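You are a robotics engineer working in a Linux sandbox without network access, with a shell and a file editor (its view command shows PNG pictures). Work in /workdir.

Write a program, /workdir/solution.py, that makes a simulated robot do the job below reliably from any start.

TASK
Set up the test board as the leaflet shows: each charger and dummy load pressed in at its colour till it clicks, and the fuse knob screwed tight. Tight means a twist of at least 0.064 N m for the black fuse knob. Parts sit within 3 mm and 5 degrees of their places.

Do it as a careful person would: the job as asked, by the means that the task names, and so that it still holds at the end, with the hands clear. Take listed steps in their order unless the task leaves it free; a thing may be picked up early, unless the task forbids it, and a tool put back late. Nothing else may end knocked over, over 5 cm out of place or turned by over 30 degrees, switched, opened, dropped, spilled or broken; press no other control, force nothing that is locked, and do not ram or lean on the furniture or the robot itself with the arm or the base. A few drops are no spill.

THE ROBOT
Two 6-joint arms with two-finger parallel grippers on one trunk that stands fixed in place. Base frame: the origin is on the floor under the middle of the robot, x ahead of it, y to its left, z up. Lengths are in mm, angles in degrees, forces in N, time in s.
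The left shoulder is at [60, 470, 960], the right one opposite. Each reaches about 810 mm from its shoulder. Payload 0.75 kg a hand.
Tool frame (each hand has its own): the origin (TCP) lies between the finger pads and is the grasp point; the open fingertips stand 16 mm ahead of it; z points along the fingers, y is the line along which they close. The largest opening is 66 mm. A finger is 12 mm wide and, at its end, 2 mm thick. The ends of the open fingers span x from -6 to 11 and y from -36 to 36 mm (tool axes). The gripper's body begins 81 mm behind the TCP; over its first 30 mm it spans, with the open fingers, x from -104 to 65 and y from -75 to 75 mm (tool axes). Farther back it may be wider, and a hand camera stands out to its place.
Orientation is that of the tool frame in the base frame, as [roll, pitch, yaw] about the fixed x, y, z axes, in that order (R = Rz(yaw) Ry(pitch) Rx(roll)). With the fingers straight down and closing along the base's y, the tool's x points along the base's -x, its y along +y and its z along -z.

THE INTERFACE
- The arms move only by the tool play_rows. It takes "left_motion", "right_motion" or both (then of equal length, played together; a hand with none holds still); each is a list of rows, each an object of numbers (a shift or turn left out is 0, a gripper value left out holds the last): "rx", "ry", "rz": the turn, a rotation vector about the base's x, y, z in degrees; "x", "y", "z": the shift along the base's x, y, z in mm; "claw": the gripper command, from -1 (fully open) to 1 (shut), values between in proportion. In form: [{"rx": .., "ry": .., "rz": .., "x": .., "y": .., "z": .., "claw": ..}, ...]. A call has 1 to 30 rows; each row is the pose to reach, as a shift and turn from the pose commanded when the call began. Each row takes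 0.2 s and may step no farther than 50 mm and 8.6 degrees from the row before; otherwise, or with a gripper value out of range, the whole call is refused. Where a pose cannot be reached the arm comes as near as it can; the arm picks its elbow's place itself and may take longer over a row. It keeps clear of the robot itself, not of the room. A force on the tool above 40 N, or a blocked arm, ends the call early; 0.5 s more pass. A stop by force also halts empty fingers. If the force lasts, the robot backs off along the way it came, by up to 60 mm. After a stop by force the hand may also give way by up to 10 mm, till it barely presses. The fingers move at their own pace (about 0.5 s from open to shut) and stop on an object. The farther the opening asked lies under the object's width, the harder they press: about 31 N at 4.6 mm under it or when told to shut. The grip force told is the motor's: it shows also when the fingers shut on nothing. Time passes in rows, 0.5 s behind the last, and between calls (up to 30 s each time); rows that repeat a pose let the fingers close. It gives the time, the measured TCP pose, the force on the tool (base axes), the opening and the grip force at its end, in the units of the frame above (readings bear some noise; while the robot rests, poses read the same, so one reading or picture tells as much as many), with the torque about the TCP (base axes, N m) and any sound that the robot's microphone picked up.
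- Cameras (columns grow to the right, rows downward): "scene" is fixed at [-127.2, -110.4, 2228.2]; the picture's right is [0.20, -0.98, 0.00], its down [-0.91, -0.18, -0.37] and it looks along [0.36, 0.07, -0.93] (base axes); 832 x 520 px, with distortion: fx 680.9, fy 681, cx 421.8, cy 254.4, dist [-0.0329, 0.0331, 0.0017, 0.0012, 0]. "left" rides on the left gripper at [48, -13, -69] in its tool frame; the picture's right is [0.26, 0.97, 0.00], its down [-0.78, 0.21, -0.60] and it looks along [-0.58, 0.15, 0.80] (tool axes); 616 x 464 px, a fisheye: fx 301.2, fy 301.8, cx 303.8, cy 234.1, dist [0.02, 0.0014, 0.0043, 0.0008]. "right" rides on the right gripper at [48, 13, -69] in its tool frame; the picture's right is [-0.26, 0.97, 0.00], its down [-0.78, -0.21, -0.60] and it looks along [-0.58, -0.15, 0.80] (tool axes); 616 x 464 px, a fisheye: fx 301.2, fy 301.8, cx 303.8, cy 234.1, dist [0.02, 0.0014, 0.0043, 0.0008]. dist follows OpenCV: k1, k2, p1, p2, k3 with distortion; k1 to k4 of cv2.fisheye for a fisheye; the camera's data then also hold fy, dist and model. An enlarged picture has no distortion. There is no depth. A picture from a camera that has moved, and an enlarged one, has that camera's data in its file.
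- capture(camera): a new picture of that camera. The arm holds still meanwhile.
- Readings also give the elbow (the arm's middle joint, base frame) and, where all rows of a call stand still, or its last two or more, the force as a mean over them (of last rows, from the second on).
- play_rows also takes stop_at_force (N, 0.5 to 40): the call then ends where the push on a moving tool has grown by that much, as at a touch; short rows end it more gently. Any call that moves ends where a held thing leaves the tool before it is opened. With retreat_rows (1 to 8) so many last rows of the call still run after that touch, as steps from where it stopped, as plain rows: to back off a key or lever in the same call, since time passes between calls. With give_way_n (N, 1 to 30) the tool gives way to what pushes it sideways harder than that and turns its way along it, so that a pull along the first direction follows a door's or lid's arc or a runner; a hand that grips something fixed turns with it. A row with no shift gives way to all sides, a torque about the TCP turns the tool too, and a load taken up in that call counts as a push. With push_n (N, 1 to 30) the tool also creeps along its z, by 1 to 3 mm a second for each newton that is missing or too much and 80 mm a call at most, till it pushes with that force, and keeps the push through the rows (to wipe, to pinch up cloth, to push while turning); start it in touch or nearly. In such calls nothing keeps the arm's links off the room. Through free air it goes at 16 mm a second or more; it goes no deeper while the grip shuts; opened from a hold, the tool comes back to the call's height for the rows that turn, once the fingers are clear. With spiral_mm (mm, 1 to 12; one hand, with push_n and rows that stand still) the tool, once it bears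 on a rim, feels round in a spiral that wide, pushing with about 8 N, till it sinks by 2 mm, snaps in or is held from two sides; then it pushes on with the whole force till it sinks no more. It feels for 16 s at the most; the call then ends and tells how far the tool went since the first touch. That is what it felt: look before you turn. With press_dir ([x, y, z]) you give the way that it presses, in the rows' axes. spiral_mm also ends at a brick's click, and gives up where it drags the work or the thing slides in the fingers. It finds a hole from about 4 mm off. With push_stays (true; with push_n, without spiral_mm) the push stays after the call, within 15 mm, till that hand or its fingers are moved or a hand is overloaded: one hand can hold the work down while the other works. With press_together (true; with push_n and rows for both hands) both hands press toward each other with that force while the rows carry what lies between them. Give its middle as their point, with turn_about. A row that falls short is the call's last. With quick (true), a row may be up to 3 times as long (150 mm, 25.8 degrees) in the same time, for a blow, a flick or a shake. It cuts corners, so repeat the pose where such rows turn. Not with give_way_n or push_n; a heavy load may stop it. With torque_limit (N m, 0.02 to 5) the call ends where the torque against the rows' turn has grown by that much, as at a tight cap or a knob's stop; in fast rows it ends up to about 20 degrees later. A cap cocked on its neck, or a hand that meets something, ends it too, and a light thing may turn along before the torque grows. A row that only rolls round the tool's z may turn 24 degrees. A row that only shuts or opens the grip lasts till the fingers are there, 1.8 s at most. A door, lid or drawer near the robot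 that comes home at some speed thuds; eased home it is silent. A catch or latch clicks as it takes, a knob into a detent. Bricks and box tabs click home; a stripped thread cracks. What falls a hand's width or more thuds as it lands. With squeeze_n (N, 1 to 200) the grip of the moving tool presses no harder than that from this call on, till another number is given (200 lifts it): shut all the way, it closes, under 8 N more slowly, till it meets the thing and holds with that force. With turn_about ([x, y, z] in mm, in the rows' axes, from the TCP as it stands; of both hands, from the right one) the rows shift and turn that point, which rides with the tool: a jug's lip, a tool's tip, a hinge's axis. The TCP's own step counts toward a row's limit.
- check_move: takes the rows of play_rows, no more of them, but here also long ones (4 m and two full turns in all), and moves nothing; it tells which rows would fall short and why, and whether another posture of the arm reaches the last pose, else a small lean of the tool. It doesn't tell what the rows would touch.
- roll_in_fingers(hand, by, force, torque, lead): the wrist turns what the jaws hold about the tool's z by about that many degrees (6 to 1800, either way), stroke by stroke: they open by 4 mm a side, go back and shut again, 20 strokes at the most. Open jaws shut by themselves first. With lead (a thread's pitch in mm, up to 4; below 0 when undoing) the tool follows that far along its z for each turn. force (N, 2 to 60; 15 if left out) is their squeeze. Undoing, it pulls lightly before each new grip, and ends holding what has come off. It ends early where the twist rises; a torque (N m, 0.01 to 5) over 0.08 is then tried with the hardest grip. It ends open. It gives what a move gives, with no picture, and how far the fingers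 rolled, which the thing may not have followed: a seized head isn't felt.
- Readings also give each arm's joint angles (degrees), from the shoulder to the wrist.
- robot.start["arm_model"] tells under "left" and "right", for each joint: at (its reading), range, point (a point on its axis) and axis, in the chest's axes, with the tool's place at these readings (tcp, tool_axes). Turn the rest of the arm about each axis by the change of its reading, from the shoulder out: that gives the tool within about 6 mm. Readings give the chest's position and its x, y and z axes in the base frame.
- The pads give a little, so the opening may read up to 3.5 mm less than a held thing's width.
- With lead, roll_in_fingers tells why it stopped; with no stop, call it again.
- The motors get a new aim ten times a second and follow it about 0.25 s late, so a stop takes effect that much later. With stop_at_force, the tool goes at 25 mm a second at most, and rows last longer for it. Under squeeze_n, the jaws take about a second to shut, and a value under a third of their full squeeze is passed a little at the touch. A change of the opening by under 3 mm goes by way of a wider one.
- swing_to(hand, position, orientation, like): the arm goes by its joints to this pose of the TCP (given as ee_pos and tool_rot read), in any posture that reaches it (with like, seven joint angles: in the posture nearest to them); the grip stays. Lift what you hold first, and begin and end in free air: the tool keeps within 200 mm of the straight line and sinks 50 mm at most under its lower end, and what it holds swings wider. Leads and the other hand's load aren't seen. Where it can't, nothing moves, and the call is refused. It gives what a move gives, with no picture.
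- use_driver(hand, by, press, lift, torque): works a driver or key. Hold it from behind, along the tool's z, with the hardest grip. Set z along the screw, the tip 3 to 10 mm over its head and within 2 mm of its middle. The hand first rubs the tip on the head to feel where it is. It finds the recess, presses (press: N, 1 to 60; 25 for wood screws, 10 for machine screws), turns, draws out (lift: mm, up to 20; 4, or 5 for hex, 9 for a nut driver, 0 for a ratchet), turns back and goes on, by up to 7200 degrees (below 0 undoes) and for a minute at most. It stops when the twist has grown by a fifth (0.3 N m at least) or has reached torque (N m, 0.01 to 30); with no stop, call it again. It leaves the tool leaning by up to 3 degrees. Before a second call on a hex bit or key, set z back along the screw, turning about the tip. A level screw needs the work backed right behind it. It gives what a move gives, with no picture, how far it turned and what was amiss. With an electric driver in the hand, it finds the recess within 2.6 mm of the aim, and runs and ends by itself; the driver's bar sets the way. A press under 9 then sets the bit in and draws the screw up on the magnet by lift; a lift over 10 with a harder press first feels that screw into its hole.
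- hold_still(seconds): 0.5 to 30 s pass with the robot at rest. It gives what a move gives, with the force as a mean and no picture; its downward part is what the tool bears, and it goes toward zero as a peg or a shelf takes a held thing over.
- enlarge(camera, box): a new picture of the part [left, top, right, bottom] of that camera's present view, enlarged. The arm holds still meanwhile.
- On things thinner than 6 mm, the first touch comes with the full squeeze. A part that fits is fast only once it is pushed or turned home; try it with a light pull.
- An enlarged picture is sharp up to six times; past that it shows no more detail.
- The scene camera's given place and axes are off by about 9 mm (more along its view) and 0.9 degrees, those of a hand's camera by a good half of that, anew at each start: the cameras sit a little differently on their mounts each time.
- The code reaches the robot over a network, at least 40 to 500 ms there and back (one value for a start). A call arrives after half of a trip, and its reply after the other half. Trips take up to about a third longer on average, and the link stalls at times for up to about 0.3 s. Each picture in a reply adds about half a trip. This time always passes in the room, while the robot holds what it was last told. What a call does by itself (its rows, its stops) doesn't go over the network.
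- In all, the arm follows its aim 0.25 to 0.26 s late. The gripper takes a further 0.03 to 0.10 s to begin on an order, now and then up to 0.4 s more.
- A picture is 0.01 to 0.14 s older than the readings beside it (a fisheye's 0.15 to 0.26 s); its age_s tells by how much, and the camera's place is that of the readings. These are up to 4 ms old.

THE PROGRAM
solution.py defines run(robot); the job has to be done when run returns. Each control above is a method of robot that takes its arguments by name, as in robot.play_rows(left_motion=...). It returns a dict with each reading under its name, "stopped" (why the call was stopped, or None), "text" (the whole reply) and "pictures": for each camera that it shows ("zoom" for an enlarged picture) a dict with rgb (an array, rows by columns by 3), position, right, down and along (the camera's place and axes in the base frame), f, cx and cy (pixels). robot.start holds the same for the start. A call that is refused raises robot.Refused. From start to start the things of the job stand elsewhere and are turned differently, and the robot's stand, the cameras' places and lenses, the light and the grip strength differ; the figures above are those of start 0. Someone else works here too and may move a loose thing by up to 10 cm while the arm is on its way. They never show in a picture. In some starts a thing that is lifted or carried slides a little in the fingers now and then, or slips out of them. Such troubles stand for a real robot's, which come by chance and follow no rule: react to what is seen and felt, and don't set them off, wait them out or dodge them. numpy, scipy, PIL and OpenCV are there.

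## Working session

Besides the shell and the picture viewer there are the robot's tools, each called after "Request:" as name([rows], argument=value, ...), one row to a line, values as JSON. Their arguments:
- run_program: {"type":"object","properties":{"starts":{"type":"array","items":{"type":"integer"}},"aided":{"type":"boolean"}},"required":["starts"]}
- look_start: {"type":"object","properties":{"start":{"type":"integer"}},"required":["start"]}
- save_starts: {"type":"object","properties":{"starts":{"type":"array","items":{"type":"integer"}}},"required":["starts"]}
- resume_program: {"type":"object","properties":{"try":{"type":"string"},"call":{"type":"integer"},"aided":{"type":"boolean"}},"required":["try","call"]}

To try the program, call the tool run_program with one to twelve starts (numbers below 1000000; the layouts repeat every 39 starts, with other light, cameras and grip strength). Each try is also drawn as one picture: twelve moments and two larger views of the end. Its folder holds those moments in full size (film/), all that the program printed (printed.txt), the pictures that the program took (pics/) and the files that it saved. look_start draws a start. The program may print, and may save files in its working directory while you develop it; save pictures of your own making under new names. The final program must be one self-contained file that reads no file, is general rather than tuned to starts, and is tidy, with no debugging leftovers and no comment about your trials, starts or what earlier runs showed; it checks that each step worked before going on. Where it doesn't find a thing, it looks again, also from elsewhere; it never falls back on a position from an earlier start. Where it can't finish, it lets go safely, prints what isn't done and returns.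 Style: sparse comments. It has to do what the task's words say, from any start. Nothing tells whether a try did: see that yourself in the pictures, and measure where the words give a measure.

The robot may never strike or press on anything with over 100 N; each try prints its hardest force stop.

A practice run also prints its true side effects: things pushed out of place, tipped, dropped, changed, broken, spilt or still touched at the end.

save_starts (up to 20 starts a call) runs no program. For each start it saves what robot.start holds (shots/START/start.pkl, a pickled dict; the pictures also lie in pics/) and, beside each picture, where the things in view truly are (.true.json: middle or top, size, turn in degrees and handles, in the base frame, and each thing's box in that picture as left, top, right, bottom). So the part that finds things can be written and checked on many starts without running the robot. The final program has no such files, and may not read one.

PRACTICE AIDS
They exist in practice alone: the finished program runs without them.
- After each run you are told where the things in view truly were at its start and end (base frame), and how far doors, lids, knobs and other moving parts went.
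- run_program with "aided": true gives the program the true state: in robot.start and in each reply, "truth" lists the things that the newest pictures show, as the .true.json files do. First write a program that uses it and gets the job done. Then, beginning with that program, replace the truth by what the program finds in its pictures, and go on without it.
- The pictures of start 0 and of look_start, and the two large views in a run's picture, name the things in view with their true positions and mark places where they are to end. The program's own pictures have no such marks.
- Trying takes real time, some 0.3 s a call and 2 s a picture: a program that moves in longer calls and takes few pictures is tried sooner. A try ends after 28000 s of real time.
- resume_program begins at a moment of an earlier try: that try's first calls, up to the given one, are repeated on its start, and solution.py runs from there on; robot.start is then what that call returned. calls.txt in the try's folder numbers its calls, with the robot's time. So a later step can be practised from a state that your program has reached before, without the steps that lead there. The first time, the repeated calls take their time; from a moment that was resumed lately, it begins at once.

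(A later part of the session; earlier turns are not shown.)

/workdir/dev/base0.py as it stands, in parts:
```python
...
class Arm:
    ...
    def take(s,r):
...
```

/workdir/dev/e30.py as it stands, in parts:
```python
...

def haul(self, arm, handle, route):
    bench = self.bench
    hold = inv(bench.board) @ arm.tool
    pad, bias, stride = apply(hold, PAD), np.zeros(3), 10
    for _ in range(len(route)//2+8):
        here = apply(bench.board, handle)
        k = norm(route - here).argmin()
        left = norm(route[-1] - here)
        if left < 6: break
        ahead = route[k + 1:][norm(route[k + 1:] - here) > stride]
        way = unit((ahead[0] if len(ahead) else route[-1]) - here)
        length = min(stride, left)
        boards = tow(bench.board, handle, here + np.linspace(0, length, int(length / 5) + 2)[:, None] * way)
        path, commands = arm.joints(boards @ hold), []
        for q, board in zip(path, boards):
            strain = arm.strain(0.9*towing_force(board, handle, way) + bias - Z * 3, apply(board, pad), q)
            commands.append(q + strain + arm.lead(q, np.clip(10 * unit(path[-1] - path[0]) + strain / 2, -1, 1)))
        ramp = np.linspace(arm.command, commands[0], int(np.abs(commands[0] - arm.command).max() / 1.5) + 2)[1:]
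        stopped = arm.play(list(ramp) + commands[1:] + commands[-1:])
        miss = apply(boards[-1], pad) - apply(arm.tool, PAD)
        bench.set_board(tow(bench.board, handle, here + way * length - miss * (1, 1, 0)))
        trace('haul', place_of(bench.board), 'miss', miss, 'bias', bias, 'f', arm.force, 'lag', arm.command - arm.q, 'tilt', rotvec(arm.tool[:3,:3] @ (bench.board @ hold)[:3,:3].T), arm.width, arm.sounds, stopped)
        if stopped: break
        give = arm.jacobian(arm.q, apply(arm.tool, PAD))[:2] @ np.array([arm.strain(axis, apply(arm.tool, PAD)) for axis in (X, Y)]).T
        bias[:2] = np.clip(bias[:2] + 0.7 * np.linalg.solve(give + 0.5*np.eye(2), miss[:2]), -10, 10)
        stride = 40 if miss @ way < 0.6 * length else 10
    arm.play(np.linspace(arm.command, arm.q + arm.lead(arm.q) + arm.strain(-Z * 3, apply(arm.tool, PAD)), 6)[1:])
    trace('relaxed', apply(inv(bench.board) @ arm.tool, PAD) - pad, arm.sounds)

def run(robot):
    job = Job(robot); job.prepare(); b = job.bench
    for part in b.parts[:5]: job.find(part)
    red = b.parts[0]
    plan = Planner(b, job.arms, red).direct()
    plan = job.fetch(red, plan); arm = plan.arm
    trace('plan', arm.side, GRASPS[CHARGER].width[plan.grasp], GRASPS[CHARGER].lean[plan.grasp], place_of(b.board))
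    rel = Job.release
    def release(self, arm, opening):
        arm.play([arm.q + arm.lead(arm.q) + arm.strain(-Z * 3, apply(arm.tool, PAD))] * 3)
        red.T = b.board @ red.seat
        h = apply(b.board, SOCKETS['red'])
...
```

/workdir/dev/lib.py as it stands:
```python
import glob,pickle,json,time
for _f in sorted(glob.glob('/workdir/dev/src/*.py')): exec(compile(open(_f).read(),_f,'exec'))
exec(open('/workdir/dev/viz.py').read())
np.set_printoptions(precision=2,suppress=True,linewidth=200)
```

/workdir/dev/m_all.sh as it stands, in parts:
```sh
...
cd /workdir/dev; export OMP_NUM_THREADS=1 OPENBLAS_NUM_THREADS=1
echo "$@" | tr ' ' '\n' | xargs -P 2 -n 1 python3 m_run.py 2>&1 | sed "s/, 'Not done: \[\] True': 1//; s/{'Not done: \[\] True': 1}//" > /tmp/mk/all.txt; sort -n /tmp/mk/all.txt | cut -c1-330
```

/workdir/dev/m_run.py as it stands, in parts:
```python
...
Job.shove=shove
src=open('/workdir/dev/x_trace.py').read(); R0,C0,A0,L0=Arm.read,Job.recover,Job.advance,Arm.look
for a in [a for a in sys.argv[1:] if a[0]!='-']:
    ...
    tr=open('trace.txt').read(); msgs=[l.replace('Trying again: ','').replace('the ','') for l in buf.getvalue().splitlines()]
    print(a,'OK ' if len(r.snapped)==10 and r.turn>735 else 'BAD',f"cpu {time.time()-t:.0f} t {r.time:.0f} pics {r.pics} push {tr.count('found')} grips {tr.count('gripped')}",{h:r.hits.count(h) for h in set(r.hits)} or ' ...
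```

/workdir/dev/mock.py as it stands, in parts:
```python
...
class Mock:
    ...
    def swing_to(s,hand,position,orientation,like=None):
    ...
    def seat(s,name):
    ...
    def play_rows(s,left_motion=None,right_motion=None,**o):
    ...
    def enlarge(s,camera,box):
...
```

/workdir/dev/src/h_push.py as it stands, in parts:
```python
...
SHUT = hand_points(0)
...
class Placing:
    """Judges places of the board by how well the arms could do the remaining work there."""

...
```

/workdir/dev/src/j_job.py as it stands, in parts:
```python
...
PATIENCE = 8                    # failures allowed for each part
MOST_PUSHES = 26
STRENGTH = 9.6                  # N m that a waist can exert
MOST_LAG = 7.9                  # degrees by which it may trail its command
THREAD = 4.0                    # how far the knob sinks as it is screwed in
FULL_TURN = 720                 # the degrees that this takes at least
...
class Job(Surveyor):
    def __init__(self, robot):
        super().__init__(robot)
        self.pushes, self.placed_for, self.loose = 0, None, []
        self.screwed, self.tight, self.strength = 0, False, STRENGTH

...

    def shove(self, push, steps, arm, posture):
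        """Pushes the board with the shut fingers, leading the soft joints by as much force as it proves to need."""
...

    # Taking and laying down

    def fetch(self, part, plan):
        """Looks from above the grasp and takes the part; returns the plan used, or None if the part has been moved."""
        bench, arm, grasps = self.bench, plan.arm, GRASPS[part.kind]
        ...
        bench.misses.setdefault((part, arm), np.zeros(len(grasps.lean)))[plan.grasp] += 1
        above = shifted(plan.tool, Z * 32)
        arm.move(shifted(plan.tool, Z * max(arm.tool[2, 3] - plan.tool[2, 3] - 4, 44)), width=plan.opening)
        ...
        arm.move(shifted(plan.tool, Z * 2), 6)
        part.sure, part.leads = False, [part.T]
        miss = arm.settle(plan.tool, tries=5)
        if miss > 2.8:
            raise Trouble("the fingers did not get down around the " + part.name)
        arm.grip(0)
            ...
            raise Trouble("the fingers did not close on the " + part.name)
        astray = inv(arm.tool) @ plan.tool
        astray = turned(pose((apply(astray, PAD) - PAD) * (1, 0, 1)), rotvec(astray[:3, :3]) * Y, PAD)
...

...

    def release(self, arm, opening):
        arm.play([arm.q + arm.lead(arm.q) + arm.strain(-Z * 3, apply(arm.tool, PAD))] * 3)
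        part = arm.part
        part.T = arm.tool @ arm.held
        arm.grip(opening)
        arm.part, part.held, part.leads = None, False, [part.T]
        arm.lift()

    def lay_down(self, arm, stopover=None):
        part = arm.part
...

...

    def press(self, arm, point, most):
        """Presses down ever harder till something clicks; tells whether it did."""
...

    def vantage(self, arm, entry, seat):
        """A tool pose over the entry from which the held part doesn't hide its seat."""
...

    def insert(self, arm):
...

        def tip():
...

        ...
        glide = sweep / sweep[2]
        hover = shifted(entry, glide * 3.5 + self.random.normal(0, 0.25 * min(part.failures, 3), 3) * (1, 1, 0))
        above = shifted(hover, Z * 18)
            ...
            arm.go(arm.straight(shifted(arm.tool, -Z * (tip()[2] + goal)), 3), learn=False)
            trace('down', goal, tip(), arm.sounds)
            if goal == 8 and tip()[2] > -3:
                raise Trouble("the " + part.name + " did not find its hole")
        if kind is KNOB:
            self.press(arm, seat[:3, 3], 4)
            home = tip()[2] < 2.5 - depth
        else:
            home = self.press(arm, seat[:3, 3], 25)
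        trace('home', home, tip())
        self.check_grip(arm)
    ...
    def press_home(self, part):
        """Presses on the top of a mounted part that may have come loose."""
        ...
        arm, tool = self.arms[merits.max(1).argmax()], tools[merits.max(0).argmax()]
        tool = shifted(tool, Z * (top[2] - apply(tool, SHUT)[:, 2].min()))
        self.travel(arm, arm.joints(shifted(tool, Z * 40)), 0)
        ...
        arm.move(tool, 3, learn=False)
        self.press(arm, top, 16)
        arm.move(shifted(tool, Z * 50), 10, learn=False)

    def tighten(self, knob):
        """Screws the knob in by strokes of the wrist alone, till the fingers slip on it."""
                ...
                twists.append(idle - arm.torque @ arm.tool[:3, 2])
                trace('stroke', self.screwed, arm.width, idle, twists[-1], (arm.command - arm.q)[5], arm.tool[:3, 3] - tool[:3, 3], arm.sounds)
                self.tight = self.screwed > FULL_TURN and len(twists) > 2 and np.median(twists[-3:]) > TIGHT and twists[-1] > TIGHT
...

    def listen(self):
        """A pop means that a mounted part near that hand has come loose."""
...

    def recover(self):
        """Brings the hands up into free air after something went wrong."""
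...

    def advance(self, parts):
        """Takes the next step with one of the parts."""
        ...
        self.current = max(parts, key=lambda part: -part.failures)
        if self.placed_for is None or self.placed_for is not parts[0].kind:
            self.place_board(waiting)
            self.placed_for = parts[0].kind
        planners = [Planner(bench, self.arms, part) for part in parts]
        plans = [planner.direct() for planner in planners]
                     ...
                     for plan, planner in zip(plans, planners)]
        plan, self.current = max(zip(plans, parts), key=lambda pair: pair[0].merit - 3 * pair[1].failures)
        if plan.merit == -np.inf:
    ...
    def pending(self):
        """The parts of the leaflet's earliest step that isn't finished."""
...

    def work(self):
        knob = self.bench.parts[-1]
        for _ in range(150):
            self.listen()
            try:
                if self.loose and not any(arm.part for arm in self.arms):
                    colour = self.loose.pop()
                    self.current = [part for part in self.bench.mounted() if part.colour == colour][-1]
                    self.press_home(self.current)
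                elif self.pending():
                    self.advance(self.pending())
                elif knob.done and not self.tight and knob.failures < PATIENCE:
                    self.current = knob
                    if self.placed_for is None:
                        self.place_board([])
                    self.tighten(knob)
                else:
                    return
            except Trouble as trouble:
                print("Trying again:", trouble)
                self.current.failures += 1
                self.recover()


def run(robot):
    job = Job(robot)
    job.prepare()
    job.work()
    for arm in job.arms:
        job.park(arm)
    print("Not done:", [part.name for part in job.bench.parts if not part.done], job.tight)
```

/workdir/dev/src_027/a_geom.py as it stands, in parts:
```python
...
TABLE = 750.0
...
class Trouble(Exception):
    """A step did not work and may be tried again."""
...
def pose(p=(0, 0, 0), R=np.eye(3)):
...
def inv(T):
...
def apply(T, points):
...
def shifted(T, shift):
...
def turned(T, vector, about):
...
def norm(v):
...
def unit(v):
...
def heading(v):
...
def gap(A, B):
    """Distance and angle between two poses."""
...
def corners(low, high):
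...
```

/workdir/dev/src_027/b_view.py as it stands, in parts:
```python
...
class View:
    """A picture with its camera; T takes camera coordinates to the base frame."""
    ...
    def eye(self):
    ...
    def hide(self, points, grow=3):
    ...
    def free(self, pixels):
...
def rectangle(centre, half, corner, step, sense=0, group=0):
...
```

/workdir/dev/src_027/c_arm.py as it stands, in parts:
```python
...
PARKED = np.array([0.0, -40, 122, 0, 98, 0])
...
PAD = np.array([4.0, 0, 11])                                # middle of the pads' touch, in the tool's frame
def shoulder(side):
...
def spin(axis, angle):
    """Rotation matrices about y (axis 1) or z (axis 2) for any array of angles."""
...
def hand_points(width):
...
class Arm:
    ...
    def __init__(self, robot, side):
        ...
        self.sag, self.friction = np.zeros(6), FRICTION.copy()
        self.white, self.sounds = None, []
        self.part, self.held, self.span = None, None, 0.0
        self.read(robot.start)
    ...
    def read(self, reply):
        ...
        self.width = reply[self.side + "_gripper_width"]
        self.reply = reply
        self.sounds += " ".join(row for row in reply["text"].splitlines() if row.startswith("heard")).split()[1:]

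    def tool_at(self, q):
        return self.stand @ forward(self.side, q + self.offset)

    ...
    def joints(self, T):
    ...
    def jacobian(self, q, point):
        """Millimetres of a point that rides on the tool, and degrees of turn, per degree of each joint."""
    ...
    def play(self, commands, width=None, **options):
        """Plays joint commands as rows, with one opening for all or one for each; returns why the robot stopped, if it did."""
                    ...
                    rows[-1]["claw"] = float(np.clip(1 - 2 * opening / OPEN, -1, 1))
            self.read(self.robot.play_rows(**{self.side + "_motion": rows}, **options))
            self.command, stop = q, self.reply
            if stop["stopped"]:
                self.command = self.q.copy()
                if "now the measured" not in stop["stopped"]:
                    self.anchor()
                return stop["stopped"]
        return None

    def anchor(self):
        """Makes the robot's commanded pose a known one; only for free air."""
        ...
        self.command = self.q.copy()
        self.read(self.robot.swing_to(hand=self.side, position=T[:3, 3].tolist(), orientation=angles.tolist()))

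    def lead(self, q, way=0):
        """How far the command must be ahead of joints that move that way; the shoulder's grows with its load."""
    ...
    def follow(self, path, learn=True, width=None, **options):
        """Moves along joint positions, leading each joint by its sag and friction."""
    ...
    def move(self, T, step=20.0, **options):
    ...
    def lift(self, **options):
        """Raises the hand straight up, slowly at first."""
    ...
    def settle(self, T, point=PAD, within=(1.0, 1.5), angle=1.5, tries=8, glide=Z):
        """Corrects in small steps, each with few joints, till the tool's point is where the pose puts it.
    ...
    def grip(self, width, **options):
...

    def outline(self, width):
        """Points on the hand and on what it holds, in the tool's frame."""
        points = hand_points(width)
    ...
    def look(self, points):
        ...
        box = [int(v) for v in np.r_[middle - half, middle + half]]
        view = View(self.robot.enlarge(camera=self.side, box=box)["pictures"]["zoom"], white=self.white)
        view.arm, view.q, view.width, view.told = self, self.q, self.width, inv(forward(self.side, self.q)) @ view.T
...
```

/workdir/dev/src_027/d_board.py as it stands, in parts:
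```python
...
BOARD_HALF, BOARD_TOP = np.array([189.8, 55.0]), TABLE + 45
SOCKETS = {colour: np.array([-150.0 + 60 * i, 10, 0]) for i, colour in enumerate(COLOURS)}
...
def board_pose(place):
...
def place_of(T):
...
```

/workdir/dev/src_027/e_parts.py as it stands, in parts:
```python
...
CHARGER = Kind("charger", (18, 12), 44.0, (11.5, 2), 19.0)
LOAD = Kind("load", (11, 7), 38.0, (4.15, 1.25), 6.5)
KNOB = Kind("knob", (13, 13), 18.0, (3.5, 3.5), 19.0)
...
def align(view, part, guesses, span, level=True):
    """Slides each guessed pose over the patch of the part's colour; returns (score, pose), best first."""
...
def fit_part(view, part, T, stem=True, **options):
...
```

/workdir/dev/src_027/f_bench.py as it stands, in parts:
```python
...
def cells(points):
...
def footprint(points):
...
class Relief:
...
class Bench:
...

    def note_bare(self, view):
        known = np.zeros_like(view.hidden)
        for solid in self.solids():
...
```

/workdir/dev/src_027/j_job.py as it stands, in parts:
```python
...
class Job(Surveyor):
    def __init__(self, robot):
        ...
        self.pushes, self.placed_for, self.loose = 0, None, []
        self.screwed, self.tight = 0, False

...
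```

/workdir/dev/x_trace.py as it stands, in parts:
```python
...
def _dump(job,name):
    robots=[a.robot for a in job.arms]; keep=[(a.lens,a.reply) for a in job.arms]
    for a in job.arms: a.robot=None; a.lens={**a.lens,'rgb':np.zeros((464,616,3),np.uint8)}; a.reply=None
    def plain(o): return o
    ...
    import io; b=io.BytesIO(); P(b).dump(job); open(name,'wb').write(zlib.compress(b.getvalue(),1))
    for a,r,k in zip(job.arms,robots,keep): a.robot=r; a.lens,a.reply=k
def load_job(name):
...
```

View /workdir/runs/028_start98/film.png

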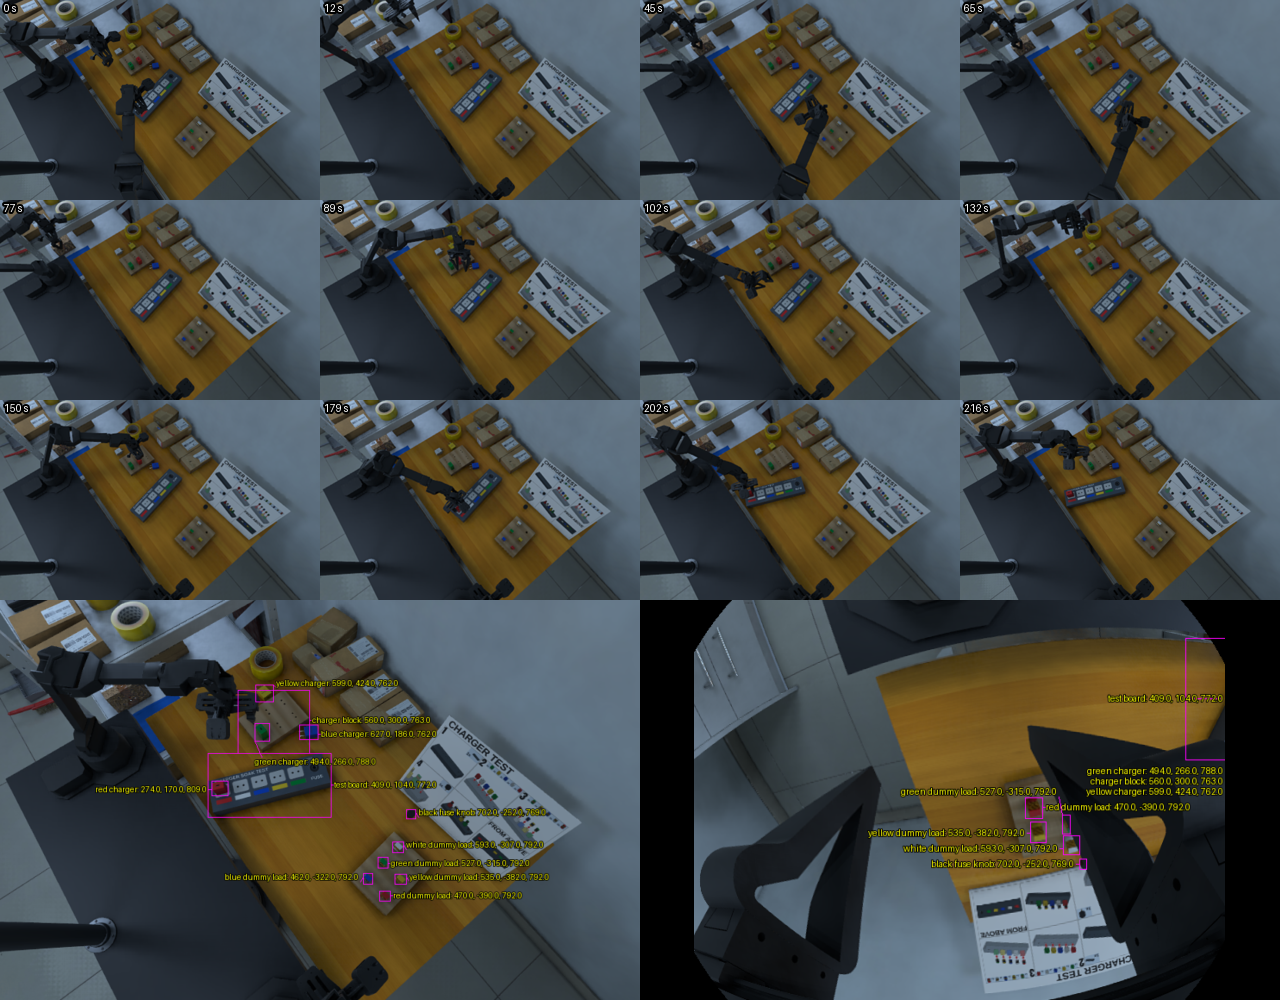

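```bash
cd /workdir/dev
rm src/h_push.py; cat > src/h_tow.py <<'E'

# ---------------------------------------------------------------- moving the board

BOARD_RIM = rectangle((0, 0, 0), BOARD_HALF, 0, 16)[:, :3]
HANDLES = {"red": 5, "green": 4, "white": 2}        # the chargers that can tow the board, and how well
FEET = 172.0                    # from the board's middle to the feet at either end
MOST_TWIST = 8.0                # N m that towing may ask of an arm's waist


def towed(boards, handle, points):
    """The board's poses when a point of it is drawn a short way; the feet at the other end trail behind."""
    feet = -X * FEET * np.sign(handle[0])
    yaw = heading(points - (boards @ np.r_[feet, 1])[..., :3]) - heading(handle - feet)
    return board_pose(np.concatenate([(points - spin(2, yaw) @ handle)[..., :2], yaw[..., None]], -1))


def towing_force(boards, handle, way):
    """Roughly what it takes to draw that point along the directions way."""
    axis = boards[..., :3, 0]
    along = (way * axis).sum(-1, keepdims=True)
    return 4200 / (FEET + abs(handle[0])) * (way - along * axis) + 11 * (along + np.tanh(3 * along)) * axis


@dataclass
class Tow:
    """A way to move the board; hold is the tool's pose in the board's frame, and route the way of the charger."""
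    cost: float
    part: Part = None
    arm: Arm = None
    hold: np.ndarray = None
    route: np.ndarray = None


class Placing:
    """Judges places of the board by how well the arms could do the remaining work there."""

    def __init__(self, bench, arms, parts):
        self.bench, self.arms, self.parts = bench, arms, parts
        self.needs = [self.ways(part) for part in parts]
        self.screwing = screwing_tools((-40, -20, 0, 20, 40))
        heights = bench.heights(["board"] + bench.mounted())
        self.relief, self.free = Relief(heights, (10,), 8), ndimage.distance_transform_edt(heights < TABLE + 3) * CELL

    def holds(self, part, usable, neighbours):
        """The tool poses, in the board's frame, that hold a seated part and keep clear of its neighbours."""
        grasps, board = GRASPS[part.kind], self.bench.board
        heights = np.zeros(GRID.shape[:2], np.float32)
        for other in sorted(neighbours, key=lambda other: other.seat[2, 3]):
            body = apply(board @ other.seat, other.kind.body)
            heights[footprint(body)] = body[:, 2].max()
        k = np.unique(np.c_[grasps.width, grasps.lean, grasps.held[:, 1, :2].round()][usable], axis=0, return_index=True)[1]
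        tools = part.seat @ grasps.turns[::3 if part.kind is KNOB else 1, None] @ grasps.holding[usable][k]
        clear = np.zeros(tools.shape[:2], bool)
        for j, width in enumerate(grasps.width[usable][k]):
            clear[:, j] = Relief(heights, (2,)).room(board @ tools[:, j], hand_points(width + GAPS[1])) > 0
        return tools[clear]

    def ways(self, part):
        """How the part could be brought to its seat, as (arm, tool poses, added cost)."""
        grasps, found = GRASPS[part.kind], []
        cleared = copy.copy(self.bench)
        cleared.parts = [other for other in self.bench.parts if other.done or not other.sunk]
        picks = Planner(cleared, self.arms, part).picks
        neighbours = [other for other in self.bench.parts[:5 if part.kind is CHARGER else 10] if other is not part]
        laid = (grasps.lean > 35) & (grasps.lean < 50) & (grasps.width == 2 * part.kind.half[0])
        for arm in self.arms:
            for usable, cost in ((picks[arm][0] > 0.5, 0), (laid, 4 if part.kind is CHARGER else 9)):
                found.append((arm, self.holds(part, usable & grasps.fits, neighbours), cost))
        return sorted((way for way in found if len(way[1])), key=lambda way: way[2])

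    def costs(self, boards):
        def cost(slack):
            return 0.25 * np.clip(11 - slack, 0, None) + (slack < 4) * (20 + 0.5 * (4 - slack))
        total = np.min([cost(np.sort(arm.slack(boards[:, None] @ self.screwing))[:, 2]) for arm in self.arms], 0) * 2
        for part, ways in zip(self.parts, self.needs):
            best = np.full(len(boards), 500.0)
            for arm, tools, extra in ways:
                open_ = best > extra
                best[open_] = np.minimum(best[open_], extra + cost(arm.slack(boards[open_, None] @ tools).max(1)))
            beside = (np.linalg.inv(boards) @ np.r_[apply(part.T, part.kind.middle), 1])[:, :2]
            total += best + np.interp(norm(np.clip(np.abs(beside) - BOARD_HALF, 0, None)), (40, 150), (1 if part.sunk else 3, 0))
        return total

    def routes(self, handle, random, count=500, steps=30, step=15.0):
        """Ways with one bend for a point of the board: directions, board poses, and how far the board has room."""
        first, bend, corner = random.uniform((-180, -110, 0), (180, 110, 16), (count, 3)).T[..., None]
        ways = spin(2, first + bend * (np.arange(steps) > corner))[..., 0]
        boards = [np.tile(self.bench.board, (count, 1, 1))]
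        for k in range(1, steps):
            boards.append(towed(boards[-1], handle, (boards[-1] @ np.r_[handle, 1])[:, :3] + step * ways[:, k]))
        boards = np.stack(boards, 1)
        room = self.free[cells(BOARD_RIM @ np.swapaxes(boards[..., :3, :3], -1, -2) + boards[..., None, :3, 3])]
        return ways, boards, np.minimum.accumulate(np.all(room >= np.minimum(room[0, 0] - 2, 18), -1), 1)

    def best_tow(self, part, random, cost):
        """The best way to tow the board by a mounted charger, if it brings the cost below the given one."""
        handle, grasps = SOCKETS[part.colour], GRASPS[CHARGER]
        holds = self.holds(part, grasps.fits & (grasps.width == 2 * CHARGER.half[0]), [p for p in self.bench.mounted() if p is not part])
        ways, boards, roomy = self.routes(handle, random)
        points = (boards @ np.r_[handle, 1])[..., :3]
        slack = np.zeros((len(self.arms),) + roomy.shape + (len(holds),))
        for own, arm in zip(slack, self.arms):
            twist = np.abs(np.cross(points - shoulder(arm.side), towing_force(boards, handle, ways))[..., 2]) / 1000
            able = np.minimum.accumulate(roomy & (twist < MOST_TWIST), 1)
            own[able] = np.minimum(arm.slack(boards[able][:, None] @ holds), arm.slack(pose(Z * 50) @ self.bench.board @ holds) + 4)
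        slack = np.minimum.accumulate(slack, 2)
        route, end = np.nonzero(slack.max((0, 3), initial=0)[:, 2:].T > 4)[::-1]
        if not len(route):
            return Tow(cost)
        places = np.c_[points[route, end + 2, :2] / 20, heading(boards[route, end + 2, :3, 0]) / 4].round()
        distinct = np.unique(places, axis=0, return_index=True)[1]
        route, end = route[distinct], end[distinct] + 2
        costs = self.costs(boards[route, end]) + 3 + 0.15 * end
        for k in [k for k in np.argsort(costs)[:40] if costs[k] < cost]:
            own = slack[:, route[k], end[k]]
            merit = np.where(own > 4, np.minimum(own, 12) - 10 * holds[:, 2, 2], 0)
            for side, hold in zip(*np.unravel_index(np.argsort(-merit, None)[:min(4, np.sum(own > 4))], own.shape)):
                if self.relief.room(boards[route[k], :end[k] + 1] @ holds[hold], hand_points(44)).min() > 0:
                    return Tow(costs[k], part, self.arms[side], holds[hold], points[route[k], :end[k] + 1])
        return Tow(cost)

    def search(self, random):
        """The best tow, or None if the board lies well enough."""
        best = Tow(self.costs(self.bench.board[None])[0])
        trace('cost now', best.cost)
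        for part in self.bench.mounted():
            if part.kind is CHARGER and part.colour in HANDLES and best.cost > 6:
                best = min(best, self.best_tow(part, random, best.cost), key=lambda tow: tow.cost)
        return best if best.part else None
E
python3 - <<'E'
p='src/j_job.py'; s=open(p).read()
a=s.index("    def shove("); b=s.index("    # Taking and laying down")
s=s[:a]+'''    def haul(self, arm, handle, route):
        """Draws the gripped board along a route, leading the soft joints by as much force as it proves to need."""
        bench = self.bench
        hold, extra, stride = inv(bench.board) @ arm.tool, -Z * 3, 10
        for _ in range(len(route) // 2 + 8):
            here = apply(bench.board, handle)
            length = min(stride, norm(route[-1] - here))
            if length < 6:
                return
            ahead = route[norm(route - here).argmin():]
            way = unit(next((point for point in ahead[1:] if norm(point - here) > stride), route[-1]) - here)
            boards = towed(bench.board, handle, here + np.linspace(0, length, int(length / 5) + 2)[:, None] * way)
            path, commands = arm.joints(boards @ hold), []
            for q, board in zip(path, boards):
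                strain = arm.strain(towing_force(board, handle, way) + extra, apply(board @ hold, PAD), q)
                commands.append(q + strain + arm.lead(q, np.clip(10 * unit(path[-1] - path[0]) + strain / 2, -1, 1)))
            ramp = np.linspace(arm.command, commands[0], int(np.abs(commands[0] - arm.command).max() / 1.5) + 2)[1:]
            stopped, pad = arm.play(list(ramp) + commands[1:] + commands[-1:]), apply(arm.tool, PAD)
            miss = (apply(boards[-1] @ hold, PAD) - pad) * (1, 1, 0)
            bench.set_board(towed(bench.board, handle, here + way * length - miss))
            trace('haul', place_of(bench.board), miss, extra, arm.command - arm.q, arm.width, arm.sounds)
            if stopped or "pop" in arm.sounds or not 31 < arm.width < 40:
                return
            give = arm.jacobian(arm.q, pad)[:2] @ np.array([arm.strain(axis, pad) for axis in (X, Y)]).T
            extra[:2] = np.clip(extra[:2] + 0.7 * np.linalg.solve(give + 0.5 * np.eye(2), miss[:2]), -10, 10)
            stride = 40 if miss @ way < 0.6 * length else 10

    def place_board(self, parts):
        """Tows the board by a mounted charger, if need be, to where the arms can do the work on these parts."""
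        while self.tows < MOST_TOWS and any(part.colour in HANDLES for part in self.bench.mounted()):
            tow = Placing(self.bench, self.arms, parts).search(self.random)
            if tow is None:
                return
            arm, tool, width = tow.arm, self.bench.board @ tow.hold, 2 * CHARGER.half[0]
            trace('tow', tow.cost, tow.part.name, arm.side, len(tow.route), tow.route[0], tow.route[-1], tow.hold[2, 2])
            self.tows += 1
            try:
                self.travel(arm, arm.joints(shifted(tool, Z * 70)), width + GAPS[1] + 2)
                self.take(arm, tow.part, tool, width + GAPS[1] + 2, width)
                try:
                    self.haul(arm, SOCKETS[tow.part.colour], tow.route)
                    arm.relax()
                    self.press(arm, apply(arm.tool, PAD), 19 if "pop" in arm.sounds else 7)
                finally:
                    arm.let_go(width + GAPS[1] + 2)
            except Trouble as trouble:
                print("Towing failed:", trouble)
                self.recover()
            trace('expected', place_of(self.bench.board))
            self.find_board()
            trace('found', place_of(self.bench.board))

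'''+s[b:]
a=s.index("        above = shifted(plan.tool, Z * 32)"); b=s.index("        astray = inv(arm.tool) @ plan.tool")
s=s[:a]+'''        part.sure, part.leads = False, [part.T]
        self.take(arm, part, plan.tool, plan.opening, grasps.width[plan.grasp])
        trace('plan', grasps.lean[plan.grasp], plan.merit, plan.stopover is not None)
'''+s[b:]
s=s.replace('''    def fetch(self, part, plan):
''','''    def take(self, arm, part, tool, opening, width):
        """Lowers the fingers from above a tool pose and closes them on the part."""
        above = shifted(tool, Z * 32)
        arm.move(shifted(tool, Z * max(arm.tool[2, 3] - tool[2, 3] - 4, 44)), width=opening)
        arm.move(above, 10)
        arm.settle(above, within=(1.2, 3))
        arm.move(shifted(tool, Z * 2), 6)
        miss = arm.settle(tool, tries=5)
        if miss > 2.8:
            raise Trouble("the fingers did not get down around the " + part.name)
        arm.grip(0)
        trace('gripped', part.name, arm.side, miss, arm.width, width, arm.q)
        if not -4.5 < arm.width - width < 3.5:
            arm.grip(opening)
            raise Trouble("the fingers did not close on the " + part.name)

    def fetch(self, part, plan):
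''')
a=s.index("    def release(self"); b=s.index("    def lay_down(")
s=s[:a]+'''    def release(self, arm, opening):
        part, arm.part = arm.part, None
        part.T = arm.tool @ arm.held
        part.held, part.leads = False, [part.T]
        arm.let_go(opening)

'''+s[b:]
s=s.replace("MOST_PUSHES = 26\nSTRENGTH = 9.6                  # N m that a waist can exert\nMOST_LAG = 7.9                  # degrees by which it may trail its command\n","MOST_TOWS = 8\n")
s=s.replace("self.pushes, self.placed_for","self.tows, self.placed_for").replace("self.screwed, self.tight, self.strength = 0, False, STRENGTH","self.screwed, self.tight = 0, False")
s=s.replace("apply(tool, SHUT)","apply(tool, hand_points(0))")
s=s.replace('''        if self.placed_for is None or self.placed_for is not parts[0].kind:
            self.place_board(waiting)
            self.placed_for = parts[0].kind
''','''        stage = parts[0].kind, [part for part in bench.parts[:5] if part.done and part.colour in HANDLES]
        if self.placed_for != stage:
            self.placed_for = stage
            self.place_board(waiting)
''')
s=s.replace('''key=lambda pair: pair[0].merit - 3 * pair[1].failures)''','''key=lambda pair: pair[0].merit - 3 * pair[1].failures + HANDLES.get(pair[1].colour, 0) * (pair[1].kind is CHARGER))''')
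open(p,'w').write(s)
p='src/c_arm.py'; s=open(p).read()
s=s.replace('''    def outline(self, width):
''','''    def relax(self):
        """Takes the strain out of the joints, but for a light push down."""
        easy = self.q + self.lead(self.q) + self.strain(-Z * 3, apply(self.tool, PAD))
        self.play(list(np.linspace(self.command, easy, int(np.abs(easy - self.command).max() / 1.5) + 2)[1:]) + [easy] * 2)

    def let_go(self, opening):
        self.relax()
        self.grip(opening)
        self.lift()

    def outline(self, width):
''')
open(p,'w').write(s)
p='m_run.py'; s=open(p).read()
a=s.index("def shove("); b=s.index("src=open(")
s=s[:a]+'''def haul(self,arm,handle,route):
    r=arm.robot; hold=inv(self.bench.board)@arm.tool; r.time+=len(route)*1.2; r.hold[arm.side],keep=None,r.hold[arm.side]
    for p in route[1:]:
        self.bench.set_board(towed(self.bench.board,handle,p)); old=r.W['board']; new=towed(old,handle,apply(old,handle)+p-last if p is not None and 'last' in dir() else apply(old,handle)+p-route[0]); last=p
        new=turned(new,Z*r.rng.normal()*.25,apply(new,handle)); r.W['board']=new
        for P in self.bench.mounted(): r.W['parts'][P.name][2]=new@inv(old)@r.W['parts'][P.name][2]
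        arm.follow([arm.joints(self.bench.board@hold)],learn=False); r.time-=1.2
    arm.settle(self.bench.board@hold)
Job.haul=haul
'''+s[b:]
s=s.replace("push {tr.count('found')}","tows {tr.count('found')}")
open(p,'w').write(s)
E
cat m_all.sh; python3 m_run.py 20 4; grep -E "tow|cost|found|TROUBLE|advance" /tmp/mk/20/trace.txt /tmp/mk/4/trace.txt
```

```text
#!/bin/bash
# m_all.sh ARGS : two mock processes
cd /workdir/dev; export OMP_NUM_THREADS=1 OPENBLAS_NUM_THREADS=1
echo "$@" | tr ' ' '\n' | xargs -P 2 -n 1 python3 m_run.py 2>&1 | sed "s/, 'Not done: \[\] True': 1//; s/{'Not done: \[\] True': 1}//" > /tmp/mk/all.txt; sort -n /tmp/mk/all.txt | cut -c1-330
20 OK  cpu 37 t 799 pics 54 tows 1 grips 16 {'red charger': 20} {'Not done: [] True': 1}
4 OK  cpu 37 t 792 pics 50 tows 4 grips 17 {'green charger': 24, 'red charger': 18} {'Not done: [] True': 1}
/tmp/mk/20/trace.txt:76 --- advance wall 3 cpu 5
/tmp/mk/20/trace.txt:133 --- advance wall 6 cpu 9
/tmp/mk/20/trace.txt:133 cost now 219.77
/tmp/mk/20/trace.txt:133 tow 19.29 red charger right 22 [363.23 -20.46 795. ] [ 275.35 -317.59 795. ] -1.00
/tmp/mk/20/trace.txt:188 found [ 381.49 -211.09 48.94]
/tmp/mk/20/trace.txt:188 cost now 13.38
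/tmp/mk/20/trace.txt:224 --- advance wall 12 cpu 15
/tmp/mk/20/trace.txt:224 cost now 13.08
/tmp/mk/20/trace.txt:252 --- advance wall 17 cpu 20
/tmp/mk/20/trace.txt:304 --- advance wall 18 cpu 21
/tmp/mk/20/trace.txt:304 cost now 9.08
/tmp/mk/20/trace.txt:340 --- advance wall 23 cpu 26
/tmp/mk/20/trace.txt:382 --- advance wall 24 cpu 27
/tmp/mk/20/trace.txt:413 --- advance wall 26 cpu 29
/tmp/mk/20/trace.txt:463 --- advance wall 27 cpu 30
/tmp/mk/20/trace.txt:463 cost now 1.08
/tmp/mk/20/trace.txt:500 --- advance wall 28 cpu 32
/tmp/mk/20/trace.txt:530 --- advance wall 29 cpu 32
/tmp/mk/20/trace.txt:560 --- advance wall 30 cpu 33
/tmp/mk/20/trace.txt:589 --- advance wall 31 cpu 34
/tmp/mk/20/trace.txt:625 --- advance wall 32 cpu 35
/tmp/mk/20/trace.txt:625 cost now 0.00
/tmp/mk/20/trace.txt:652 --- advance wall 34 cpu 37
/tmp/mk/4/trace.txt:73 --- advance wall 3 cpu 44
/tmp/mk/4/trace.txt:128 --- advance wall 5 cpu 46
/tmp/mk/4/trace.txt:128 cost now 434.21
/tmp/mk/4/trace.txt:128 tow 136.39 red charger right 18 [471.03 4.3 795. ] [ 324.55 -191.6 795. ] -0.83
/tmp/mk/4/trace.txt:178 found [ 448.95 -107.27 37.94]
/tmp/mk/4/trace.txt:178 cost now 130.83
/tmp/mk/4/trace.txt:213 --- advance wall 10 cpu 52
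/tmp/mk/4/trace.txt:213 cost now 130.83
/tmp/mk/4/trace.txt:213 tow 21.46 green charger left 8 [513.77 -44.05 795. ] [443.2 33.7 795. ] -0.83
/tmp/mk/4/trace.txt:250 found [406.84 -49.3 59.94]
/tmp/mk/4/trace.txt:250 cost now 17.38
/tmp/mk/4/trace.txt:250 tow 16.95 red charger right 9 [ 323.05 -174.11 795. ] [ 319.64 -294.06 795. ] -1.00
/tmp/mk/4/trace.txt:284 found [ 383.41 -157.84 68.72]
/tmp/mk/4/trace.txt:284 cost now 12.87
/tmp/mk/4/trace.txt:284 tow 12.40 green charger right 4 [406.75 -70.34 795. ] [362.05 -65.14 795. ] -1.00
/tmp/mk/4/trace.txt:311 found [ 354.64 -155.28 79.05]
/tmp/mk/4/trace.txt:311 cost now 8.98
/tmp/mk/4/trace.txt:350 --- advance wall 20 cpu 63
/tmp/mk/4/trace.txt:384 --- advance wall 22 cpu 65
/tmp/mk/4/trace.txt:435 --- advance wall 24 cpu 66
/tmp/mk/4/trace.txt:435 cost now 4.98
/tmp/mk/4/trace.txt:471 --- advance wall 26 cpu 69
/tmp/mk/4/trace.txt:522 --- advance wall 28 cpu 71
/tmp/mk/4/trace.txt:522 cost now 0.98
/tmp/mk/4/trace.txt:559 --- advance wall 31 cpu 74
/tmp/mk/4/trace.txt:591 --- advance wall 32 cpu 75
/tmp/mk/4/trace.txt:627 --- advance wall 32 cpu 76
/tmp/mk/4/trace.txt:659 --- advance wall 33 cpu 76
/tmp/mk/4/trace.txt:695 --- advance wall 34 cpu 77
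/tmp/mk/4/trace.txt:695 cost now 0.00
```

```bash
cd /workdir/dev; python3 - <<'E'
p='m_run.py'; s=open(p).read()
s=s.replace("r.hold[arm.side],keep=None,r.hold[arm.side]","r.hold[arm.side]=None; n=len(r.hits)")
s=s.replace("    arm.settle(self.bench.board@hold)\n","    arm.settle(self.bench.board@hold); r.hits[n:]=[h for h in r.hits[n:] if 'charger' not in h]; r.w[arm.side]=44\n")
open(p,'w').write(s)
p='src/h_tow.py'; s=open(p).read()
s=s.replace("+ 3 + 0.15 * end","+ 5 + 0.15 * end").replace("best.cost > 6","best.cost > 7")
open(p,'w').write(s)
E
nohup ./m_all.sh $(seq 0 38) > /tmp/all1.txt 2>&1 &
sleep 570; cat /tmp/mk/all.txt | cut -c1-250
```

```text
(no output)
```

```bash
sleep 200; cat /tmp/all1.txt; ls -t /tmp/mk | head -3
```

```text
0 OK  cpu 40 t 742 pics 59 tows 2 grips 16  
1 OK  cpu 43 t 764 pics 53 tows 3 grips 17  
2 OK  cpu 29 t 626 pics 44 tows 1 grips 13 {'block': 1} 
3 OK  cpu 39 t 674 pics 52 tows 1 grips 15  
4 OK  cpu 43 t 850 pics 57 tows 3 grips 18  
5 OK  cpu 40 t 696 pics 53 tows 1 grips 15  
6 OK  cpu 33 t 617 pics 46 tows 1 grips 14 {'block': 6} 
7 OK  cpu 41 t 724 pics 48 tows 3 grips 16 {'block': 6} {'there is no way to mount black knob': 1}
8 OK  cpu 47 t 899 pics 66 tows 3 grips 18  {'there is no way to mount red load': 1, 'seat of red load was not where it should be': 5}
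9 OK  cpu 22 t 574 pics 44 tows 0 grips 12  
10 OK  cpu 33 t 644 pics 47 tows 1 grips 14  
11 OK  cpu 32 t 649 pics 48 tows 1 grips 14  
12 OK  cpu 26 t 602 pics 44 tows 1 grips 13  
13 OK  cpu 33 t 660 pics 51 tows 1 grips 15  
14 OK  cpu 33 t 706 pics 49 tows 2 grips 15 {'table': 6} 
15 OK  cpu 31 t 757 pics 52 tows 1 grips 15  
16 OK  cpu 30 t 649 pics 49 tows 1 grips 14  
17 OK  cpu 32 t 732 pics 55 tows 1 grips 16  
18 OK  cpu 25 t 696 pics 46 tows 3 grips 15  
19 OK  cpu 21 t 602 pics 45 tows 1 grips 13  
20 OK  cpu 29 t 799 pics 54 tows 1 grips 16  
21 OK  cpu 25 t 647 pics 47 tows 1 grips 14  
22 OK  cpu 23 t 609 pics 43 tows 1 grips 13  
23 OK  cpu 34 t 743 pics 58 tows 1 grips 16  {'black knob keeps shifting between fingers': 1}
24 OK  cpu 28 t 678 pics 51 tows 1 grips 15 {'board': 8} 
25 OK  cpu 25 t 709 pics 58 tows 0 grips 17  
26 BAD cpu 42 t 675 pics 45 tows 2 grips 13  {'there is no way to mount blue charger': 8, "Not done: ['blue charger', 'blue load'] True": 1}
27 OK  cpu 25 t 593 pics 44 tows 1 grips 13  
28 OK  cpu 28 t 636 pics 46 tows 2 grips 14  {'seat of red load was not where it should be': 1}
29 OK  cpu 40 t 701 pics 51 tows 2 grips 16 {'clutter': 14, 'red charger': 6, 'board': 8} {'there is no way to mount blue charger': 2}
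30 OK  cpu 34 t 680 pics 51 tows 1 grips 15  
31 OK  cpu 29 t 640 pics 49 tows 1 grips 14  
32 OK  cpu 44 t 848 pics 61 tows 2 grips 18 {'table': 7} {'there is no way to mount black knob': 1}
33 OK  cpu 32 t 623 pics 47 tows 1 grips 14  
34 BAD cpu 40 t 521 pics 40 tows 1 grips 11  {'there is no way to mount blue charger': 8, "Not done: ['blue charger', 'blue load'] True": 1}
35 OK  cpu 25 t 657 pics 47 tows 1 grips 14  
36 OK  cpu 36 t 804 pics 56 tows 2 grips 17  
37 OK  cpu 24 t 609 pics 43 tows 1 grips 13  
38 BAD cpu 32 t 532 pics 45 tows 1 grips 13  {'there is no way to mount black knob': 8, "Not done: ['black knob'] False": 1}
all.txt
38
37
```

```bash
cd /workdir/dev; python3 - <<'E'
p='src/c_arm.py'; s=open(p).read()
s=s.replace("        self.white, self.sounds = None, []\n","        self.white, self.clicks, self.popped_at = None, 0, None\n")
s=s.replace('''        self.sounds += " ".join(row for row in reply["text"].splitlines() if row.startswith("heard")).split()[1:]
''','''        heard = " ".join(row for row in reply["text"].splitlines() if row.startswith("heard"))
        self.clicks += heard.count("snap") - heard.count("pop")
''')
s=s.replace(", self.popped_at = None, 0, None"," = None, 0")
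s=s.replace('''            self.read(self.robot.play_rows(**{self.side + "_motion": rows}, **options))
            self.command, stop = q, self.reply
            if stop["stopped"]:
                self.command = self.q.copy()
                if "now the measured" not in stop["stopped"]:
                    self.anchor()
                return stop["stopped"]
''','''            stopped = self.call(self.robot.play_rows, **{self.side + "_motion": rows}, **options)["stopped"]
            self.command = self.q.copy() if stopped else q
            if stopped:
                if "now the measured" not in stopped:
                    self.anchor()
                return stopped
''')
s=s.replace('''        self.read(self.robot.swing_to(hand=self.side, position=T[:3, 3].tolist(), orientation=angles.tolist()))
''','''        self.call(self.robot.swing_to, hand=self.side, position=T[:3, 3].tolist(), orientation=angles.tolist())
''')
s=s.replace('''View(self.robot.enlarge(camera=self.side, box=box)["pictures"]''','''View(self.call(self.robot.enlarge, camera=self.side, box=box)["pictures"]''')
s=s.replace('''    def tool_at(self, q):
''','''    def call(self, control, **arguments):
        try:
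            reply = control(**arguments)
        except self.robot.Refused as refusal:
            raise Trouble("the robot refused: " + str(refusal)) from refusal
        self.read(reply)
        return reply

    def tool_at(self, q):
''')
s=s.replace("        self.reply = reply\n","")
open(p,'w').write(s)

p='src/j_job.py'; s=open(p).read()
s=s.replace('''        hold, extra, stride = inv(bench.board) @ arm.tool, -Z * 3, 10
''','''        hold, extra, stride, clicks = inv(bench.board) @ arm.tool, -Z * 3, 10, arm.clicks
''')
s=s.replace('''arm.command - arm.q, arm.width, arm.sounds)
            if stopped or "pop" in arm.sounds or not''','''arm.command - arm.q, arm.width)
            if stopped or arm.clicks < clicks or not''')
s=s.replace('''                    arm.relax()
                    self.press(arm, apply(arm.tool, PAD), 19 if "pop" in arm.sounds else 7)
''','''                    arm.relax()
                    self.press(arm, apply(arm.tool, PAD), 22, arm.clicks + self.unlatched())
''')
a=s.index("    def press(self"); b=s.index("    def vantage(")
s=s[:a]+'''    def unlatched(self):
        """How many mounted plugs have come loose: each one clicks as it takes and pops as it gives way."""
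        return sum(part.kind is not KNOB for part in self.bench.mounted()) - sum(arm.clicks for arm in self.arms)

    def press(self, arm, point, most, clicks):
        """Presses down ever harder till the arm has heard so many clicks in all; tells whether it has."""
        base = arm.command.copy()
        for force in range(4, most + 1, 3):
            if arm.clicks >= clicks or arm.play([base + arm.strain(-Z * force, point)] * 3):
                break
        trace('pressed', force, arm.clicks >= clicks)
        return arm.clicks >= clicks

'''+s[b:]
s=s.replace('''        hover = shifted(entry,''','''        clicks = arm.clicks
        hover = shifted(entry,''')
s=s.replace("            trace('down', goal, tip(), arm.sounds)\n","            trace('down', goal, tip())\n")
s=s.replace('''        if kind is KNOB:
            self.press(arm, seat[:3, 3], 4)
            home = tip()[2] < 2.5 - depth
        else:
            home = self.press(arm, seat[:3, 3], 25)
''','''        clicked = self.press(arm, seat[:3, 3], 4 if kind is KNOB else 25, clicks + 1)
        home = tip()[2] < 2.5 - depth if kind is KNOB else clicked
''')
s=s.replace("        self.press(arm, top, 16)\n","        self.press(arm, top, 19, arm.clicks + self.unlatched())\n")
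s=s.replace(", arm.tool[:3, 3] - tool[:3, 3], arm.sounds)",", arm.tool[:3, 3] - tool[:3, 3])")
a=s.index("    def listen(self"); b=s.index("    def recover(")
s=s[:a]+'''    def check_mounted(self):
        """Looks whether the mounted parts are still in their seats; any that is missed twice is to be mounted again."""
        bench = self.bench
        self.find_board()
        for parts in ([part for part in bench.mounted() if (part.seat[0, 3] > 0) == end] for end in (False, True)):
            for _ in range(3):
                if parts:
                    points = np.vstack([apply(part.T, corners(part.kind.low - 15, part.kind.high + 15)) for part in parts])
                    view = self.overlook(self.nearest(points.mean(0)), points, (220, 330), 950)
                    parts = [part for part in parts if not bench.shows(view, part)]
            for part in parts:
                trace('MISSED', part.name)

    def secure(self):
        """Presses the plugs home again, beginning with those nearest to the hand that was last at work."""
        hand = max(self.arms, key=lambda arm: norm(arm.q - PARKED)).tool[:3, 3]
        self.check_mounted()
        tops = {part.colour: part for part in self.bench.mounted() if part.kind is not KNOB}
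        for part in sorted(tops.values(), key=lambda part: norm(part.T[:3, 3] - hand)):
            if self.unlatched() > 0:
                self.press_home(part)
        self.arms[0].clicks += self.unlatched()

'''+s[b:]
a=s.index("    def work(self")
s=s[:a]+'''    def work(self):
        knob, checked = self.bench.parts[-1], False
        for _ in range(150):
            try:
                if self.bench.board is None or not self.prepared:
                    self.prepare()
                elif self.unlatched() > 0 and not any(arm.part for arm in self.arms):
                    self.secure()
                elif self.pending():
                    self.advance(self.pending())
                elif knob.done and not self.tight and knob.failures < PATIENCE:
                    self.current = knob
                    if self.placed_for is None:
                        self.place_board([])
                    self.tighten(knob)
                elif not checked:
                    self.check_mounted()
                    checked = True
                else:
                    return
                self.current = None
            except Trouble as trouble:
                print("Trying again:", trouble)
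                if self.current is not None:
                    self.current.failures += 1
                elif (setbacks := setbacks + 1) > PATIENCE:
                    return
                self.recover()

    def finish(self):
        """Lays down what is still held, takes the hands away and tells how the job stands."""
        for arm in sorted(self.arms, key=lambda arm: arm.part is None):
            for _ in range(3):
                try:
                    if arm.part is not None:
                        self.lay_down(arm)
                    if norm(arm.q - PARKED) > 8:
                        self.park(arm)
                except Trouble:
                    self.recover()
        undone = ["the " + part.name + " is not mounted" for part in self.bench.parts if not part.done]
        undone += ["the knob is not tight"] * (not self.tight)
        print("Not done: " + ", ".join(undone) if undone else "The board is set up.")


def run(robot):
    job = Job(robot)
    try:
        job.work()
    finally:
        job.finish()
'''
s=s.replace("        knob, checked = self.bench.parts[-1], False\n","        knob, prepared, checked, setbacks = self.bench.parts[-1], False, False, 0\n")
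s=s.replace('''                if self.bench.board is None or not self.prepared:
                    self.prepare()
''','''                if not prepared:
                    self.prepare()
                    prepared = True
''')
s=s.replace("        for _ in range(150):\n            try:\n","        for _ in range(150):\n            self.current = None\n            try:\n").replace("                    return\n                self.current = None\n","                    return\n")
s=s.replace("        self.tows, self.placed_for, self.loose = 0, None, []\n","        self.tows, self.placed_for, self.current = 0, None, None\n")
open(p,'w').write(s)

p='src/f_bench.py'; s=open(p).read()
s=s.replace('''    def note_bare(self, view):
''','''    def shows(self, view, part):
        """Whether a mounted part can be made out in its seat."""
        view = copy.copy(view)
        for other in self.mounted():
            if other is not part and (other.colour != part.colour or other.kind is LOAD) and \\
                    norm(apply(other.T, other.kind.middle) - view.eye) < norm(apply(part.T, part.kind.middle) - view.eye):
                view.hide(apply(other.T, other.kind.body))
        fit = fit_part(view, part, part.T, False, sigma=(2, 2, 2, 1, 1, 1))
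        score = align(view, part, [fit.T], 2)[0][0]
        trace('shows', part.name, fit.share, fit.count, score, (fit.T - part.T)[:3, 3])
        return fit.share + score > 1.1 and gap(fit.T, part.T)[0] < 6

    def note_bare(self, view):
''')
open(p,'w').write(s)
p='x_trace.py'; s=open(p).read()
s=s.replace("keep=[(a.lens,a.reply) for a in job.arms]","keep=[a.lens for a in job.arms]").replace("; a.reply=None","").replace("a.lens,a.reply=k","a.lens=k")
open(p,'w').write(s)
p='m_all.sh'; s=open(p).read()
s=s.replace('''s/, 'Not done: \\[\\] True': 1//; s/{'Not done: \\[\\] True': 1}//''','''s/, 'The board is set up.': 1//; s/{'The board is set up.': 1}//''')
open(p,'w').write(s)
E
cat m_all.sh; python3 m_run.py 4; tail -20 /tmp/mk/4/trace.txt;  ./build.sh x_trace.py
```

```text
#!/bin/bash
# m_all.sh ARGS : two mock processes
cd /workdir/dev; export OMP_NUM_THREADS=1 OPENBLAS_NUM_THREADS=1
echo "$@" | tr ' ' '\n' | xargs -P 2 -n 1 python3 m_run.py 2>&1 | sed "s/, 'The board is set up.': 1//; s/{'The board is set up.': 1}//" > /tmp/mk/all.txt; sort -n /tmp/mk/all.txt | cut -c1-330
4 OK  cpu 32 t 765 pics 52 tows 3 grips 16  {'The board is set up.': 1}
725 stroke 480 25.00 0.00 0.01 0.21 [-0.05 0.08 0.7 ]
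728 stroke 528 25.00 0.00 0.01 0.21 [-0.05 0.08 0.7 ]
731 stroke 576 25.00 0.00 0.01 0.21 [-0.05 0.08 0.7 ]
734 stroke 624 25.00 0.00 0.01 0.31 [-0.05 0.08 0.7 ]
737 stroke 672 25.00 0.00 0.01 0.21 [-0.05 0.08 0.7 ]
740 stroke 702 25.00 0.00 0.01 0.22 [0.15 0.18 0.8 ]
743 stroke 732 25.00 0.00 0.01 0.21 [-0.05 0.08 0.6 ]
745 stroke 762 25.00 0.00 0.15 0.21 [-0.05 0.08 0.6 ]
748 stroke 792 25.00 0.00 0.15 0.21 [-0.05 0.08 0.6 ]
758 shows red charger 0.95 81 0.90 [-0.11 0.04 -0.15]
758 shows white charger 0.95 62 0.90 [ 0.07 -0.03 -0.06]
758 shows blue charger 0.95 76 0.90 [-0.1 -0.17 -0.02]
758 shows red load 0.95 144 0.90 [ 0.02 0.05 -0.13]
758 shows white load 0.95 144 0.90 [-0.02 -0.1 -0.03]
758 shows blue load 0.95 144 0.90 [0.06 0.12 0.18]
761 shows yellow charger 0.95 96 0.90 [-0.05 -0.2 0. ]
761 shows green charger 0.96 86 0.90 [-0.11 -0.03 0.56]
761 shows yellow load 0.95 144 0.90 [ 0.19 -0.02 0.12]
761 shows green load 0.95 144 0.90 [-0.03 -0.09 -0.06]
761 shows black knob 0.95 144 0.90 [ 0.03 0.11 -0.05]
2088 ../solution.py
```

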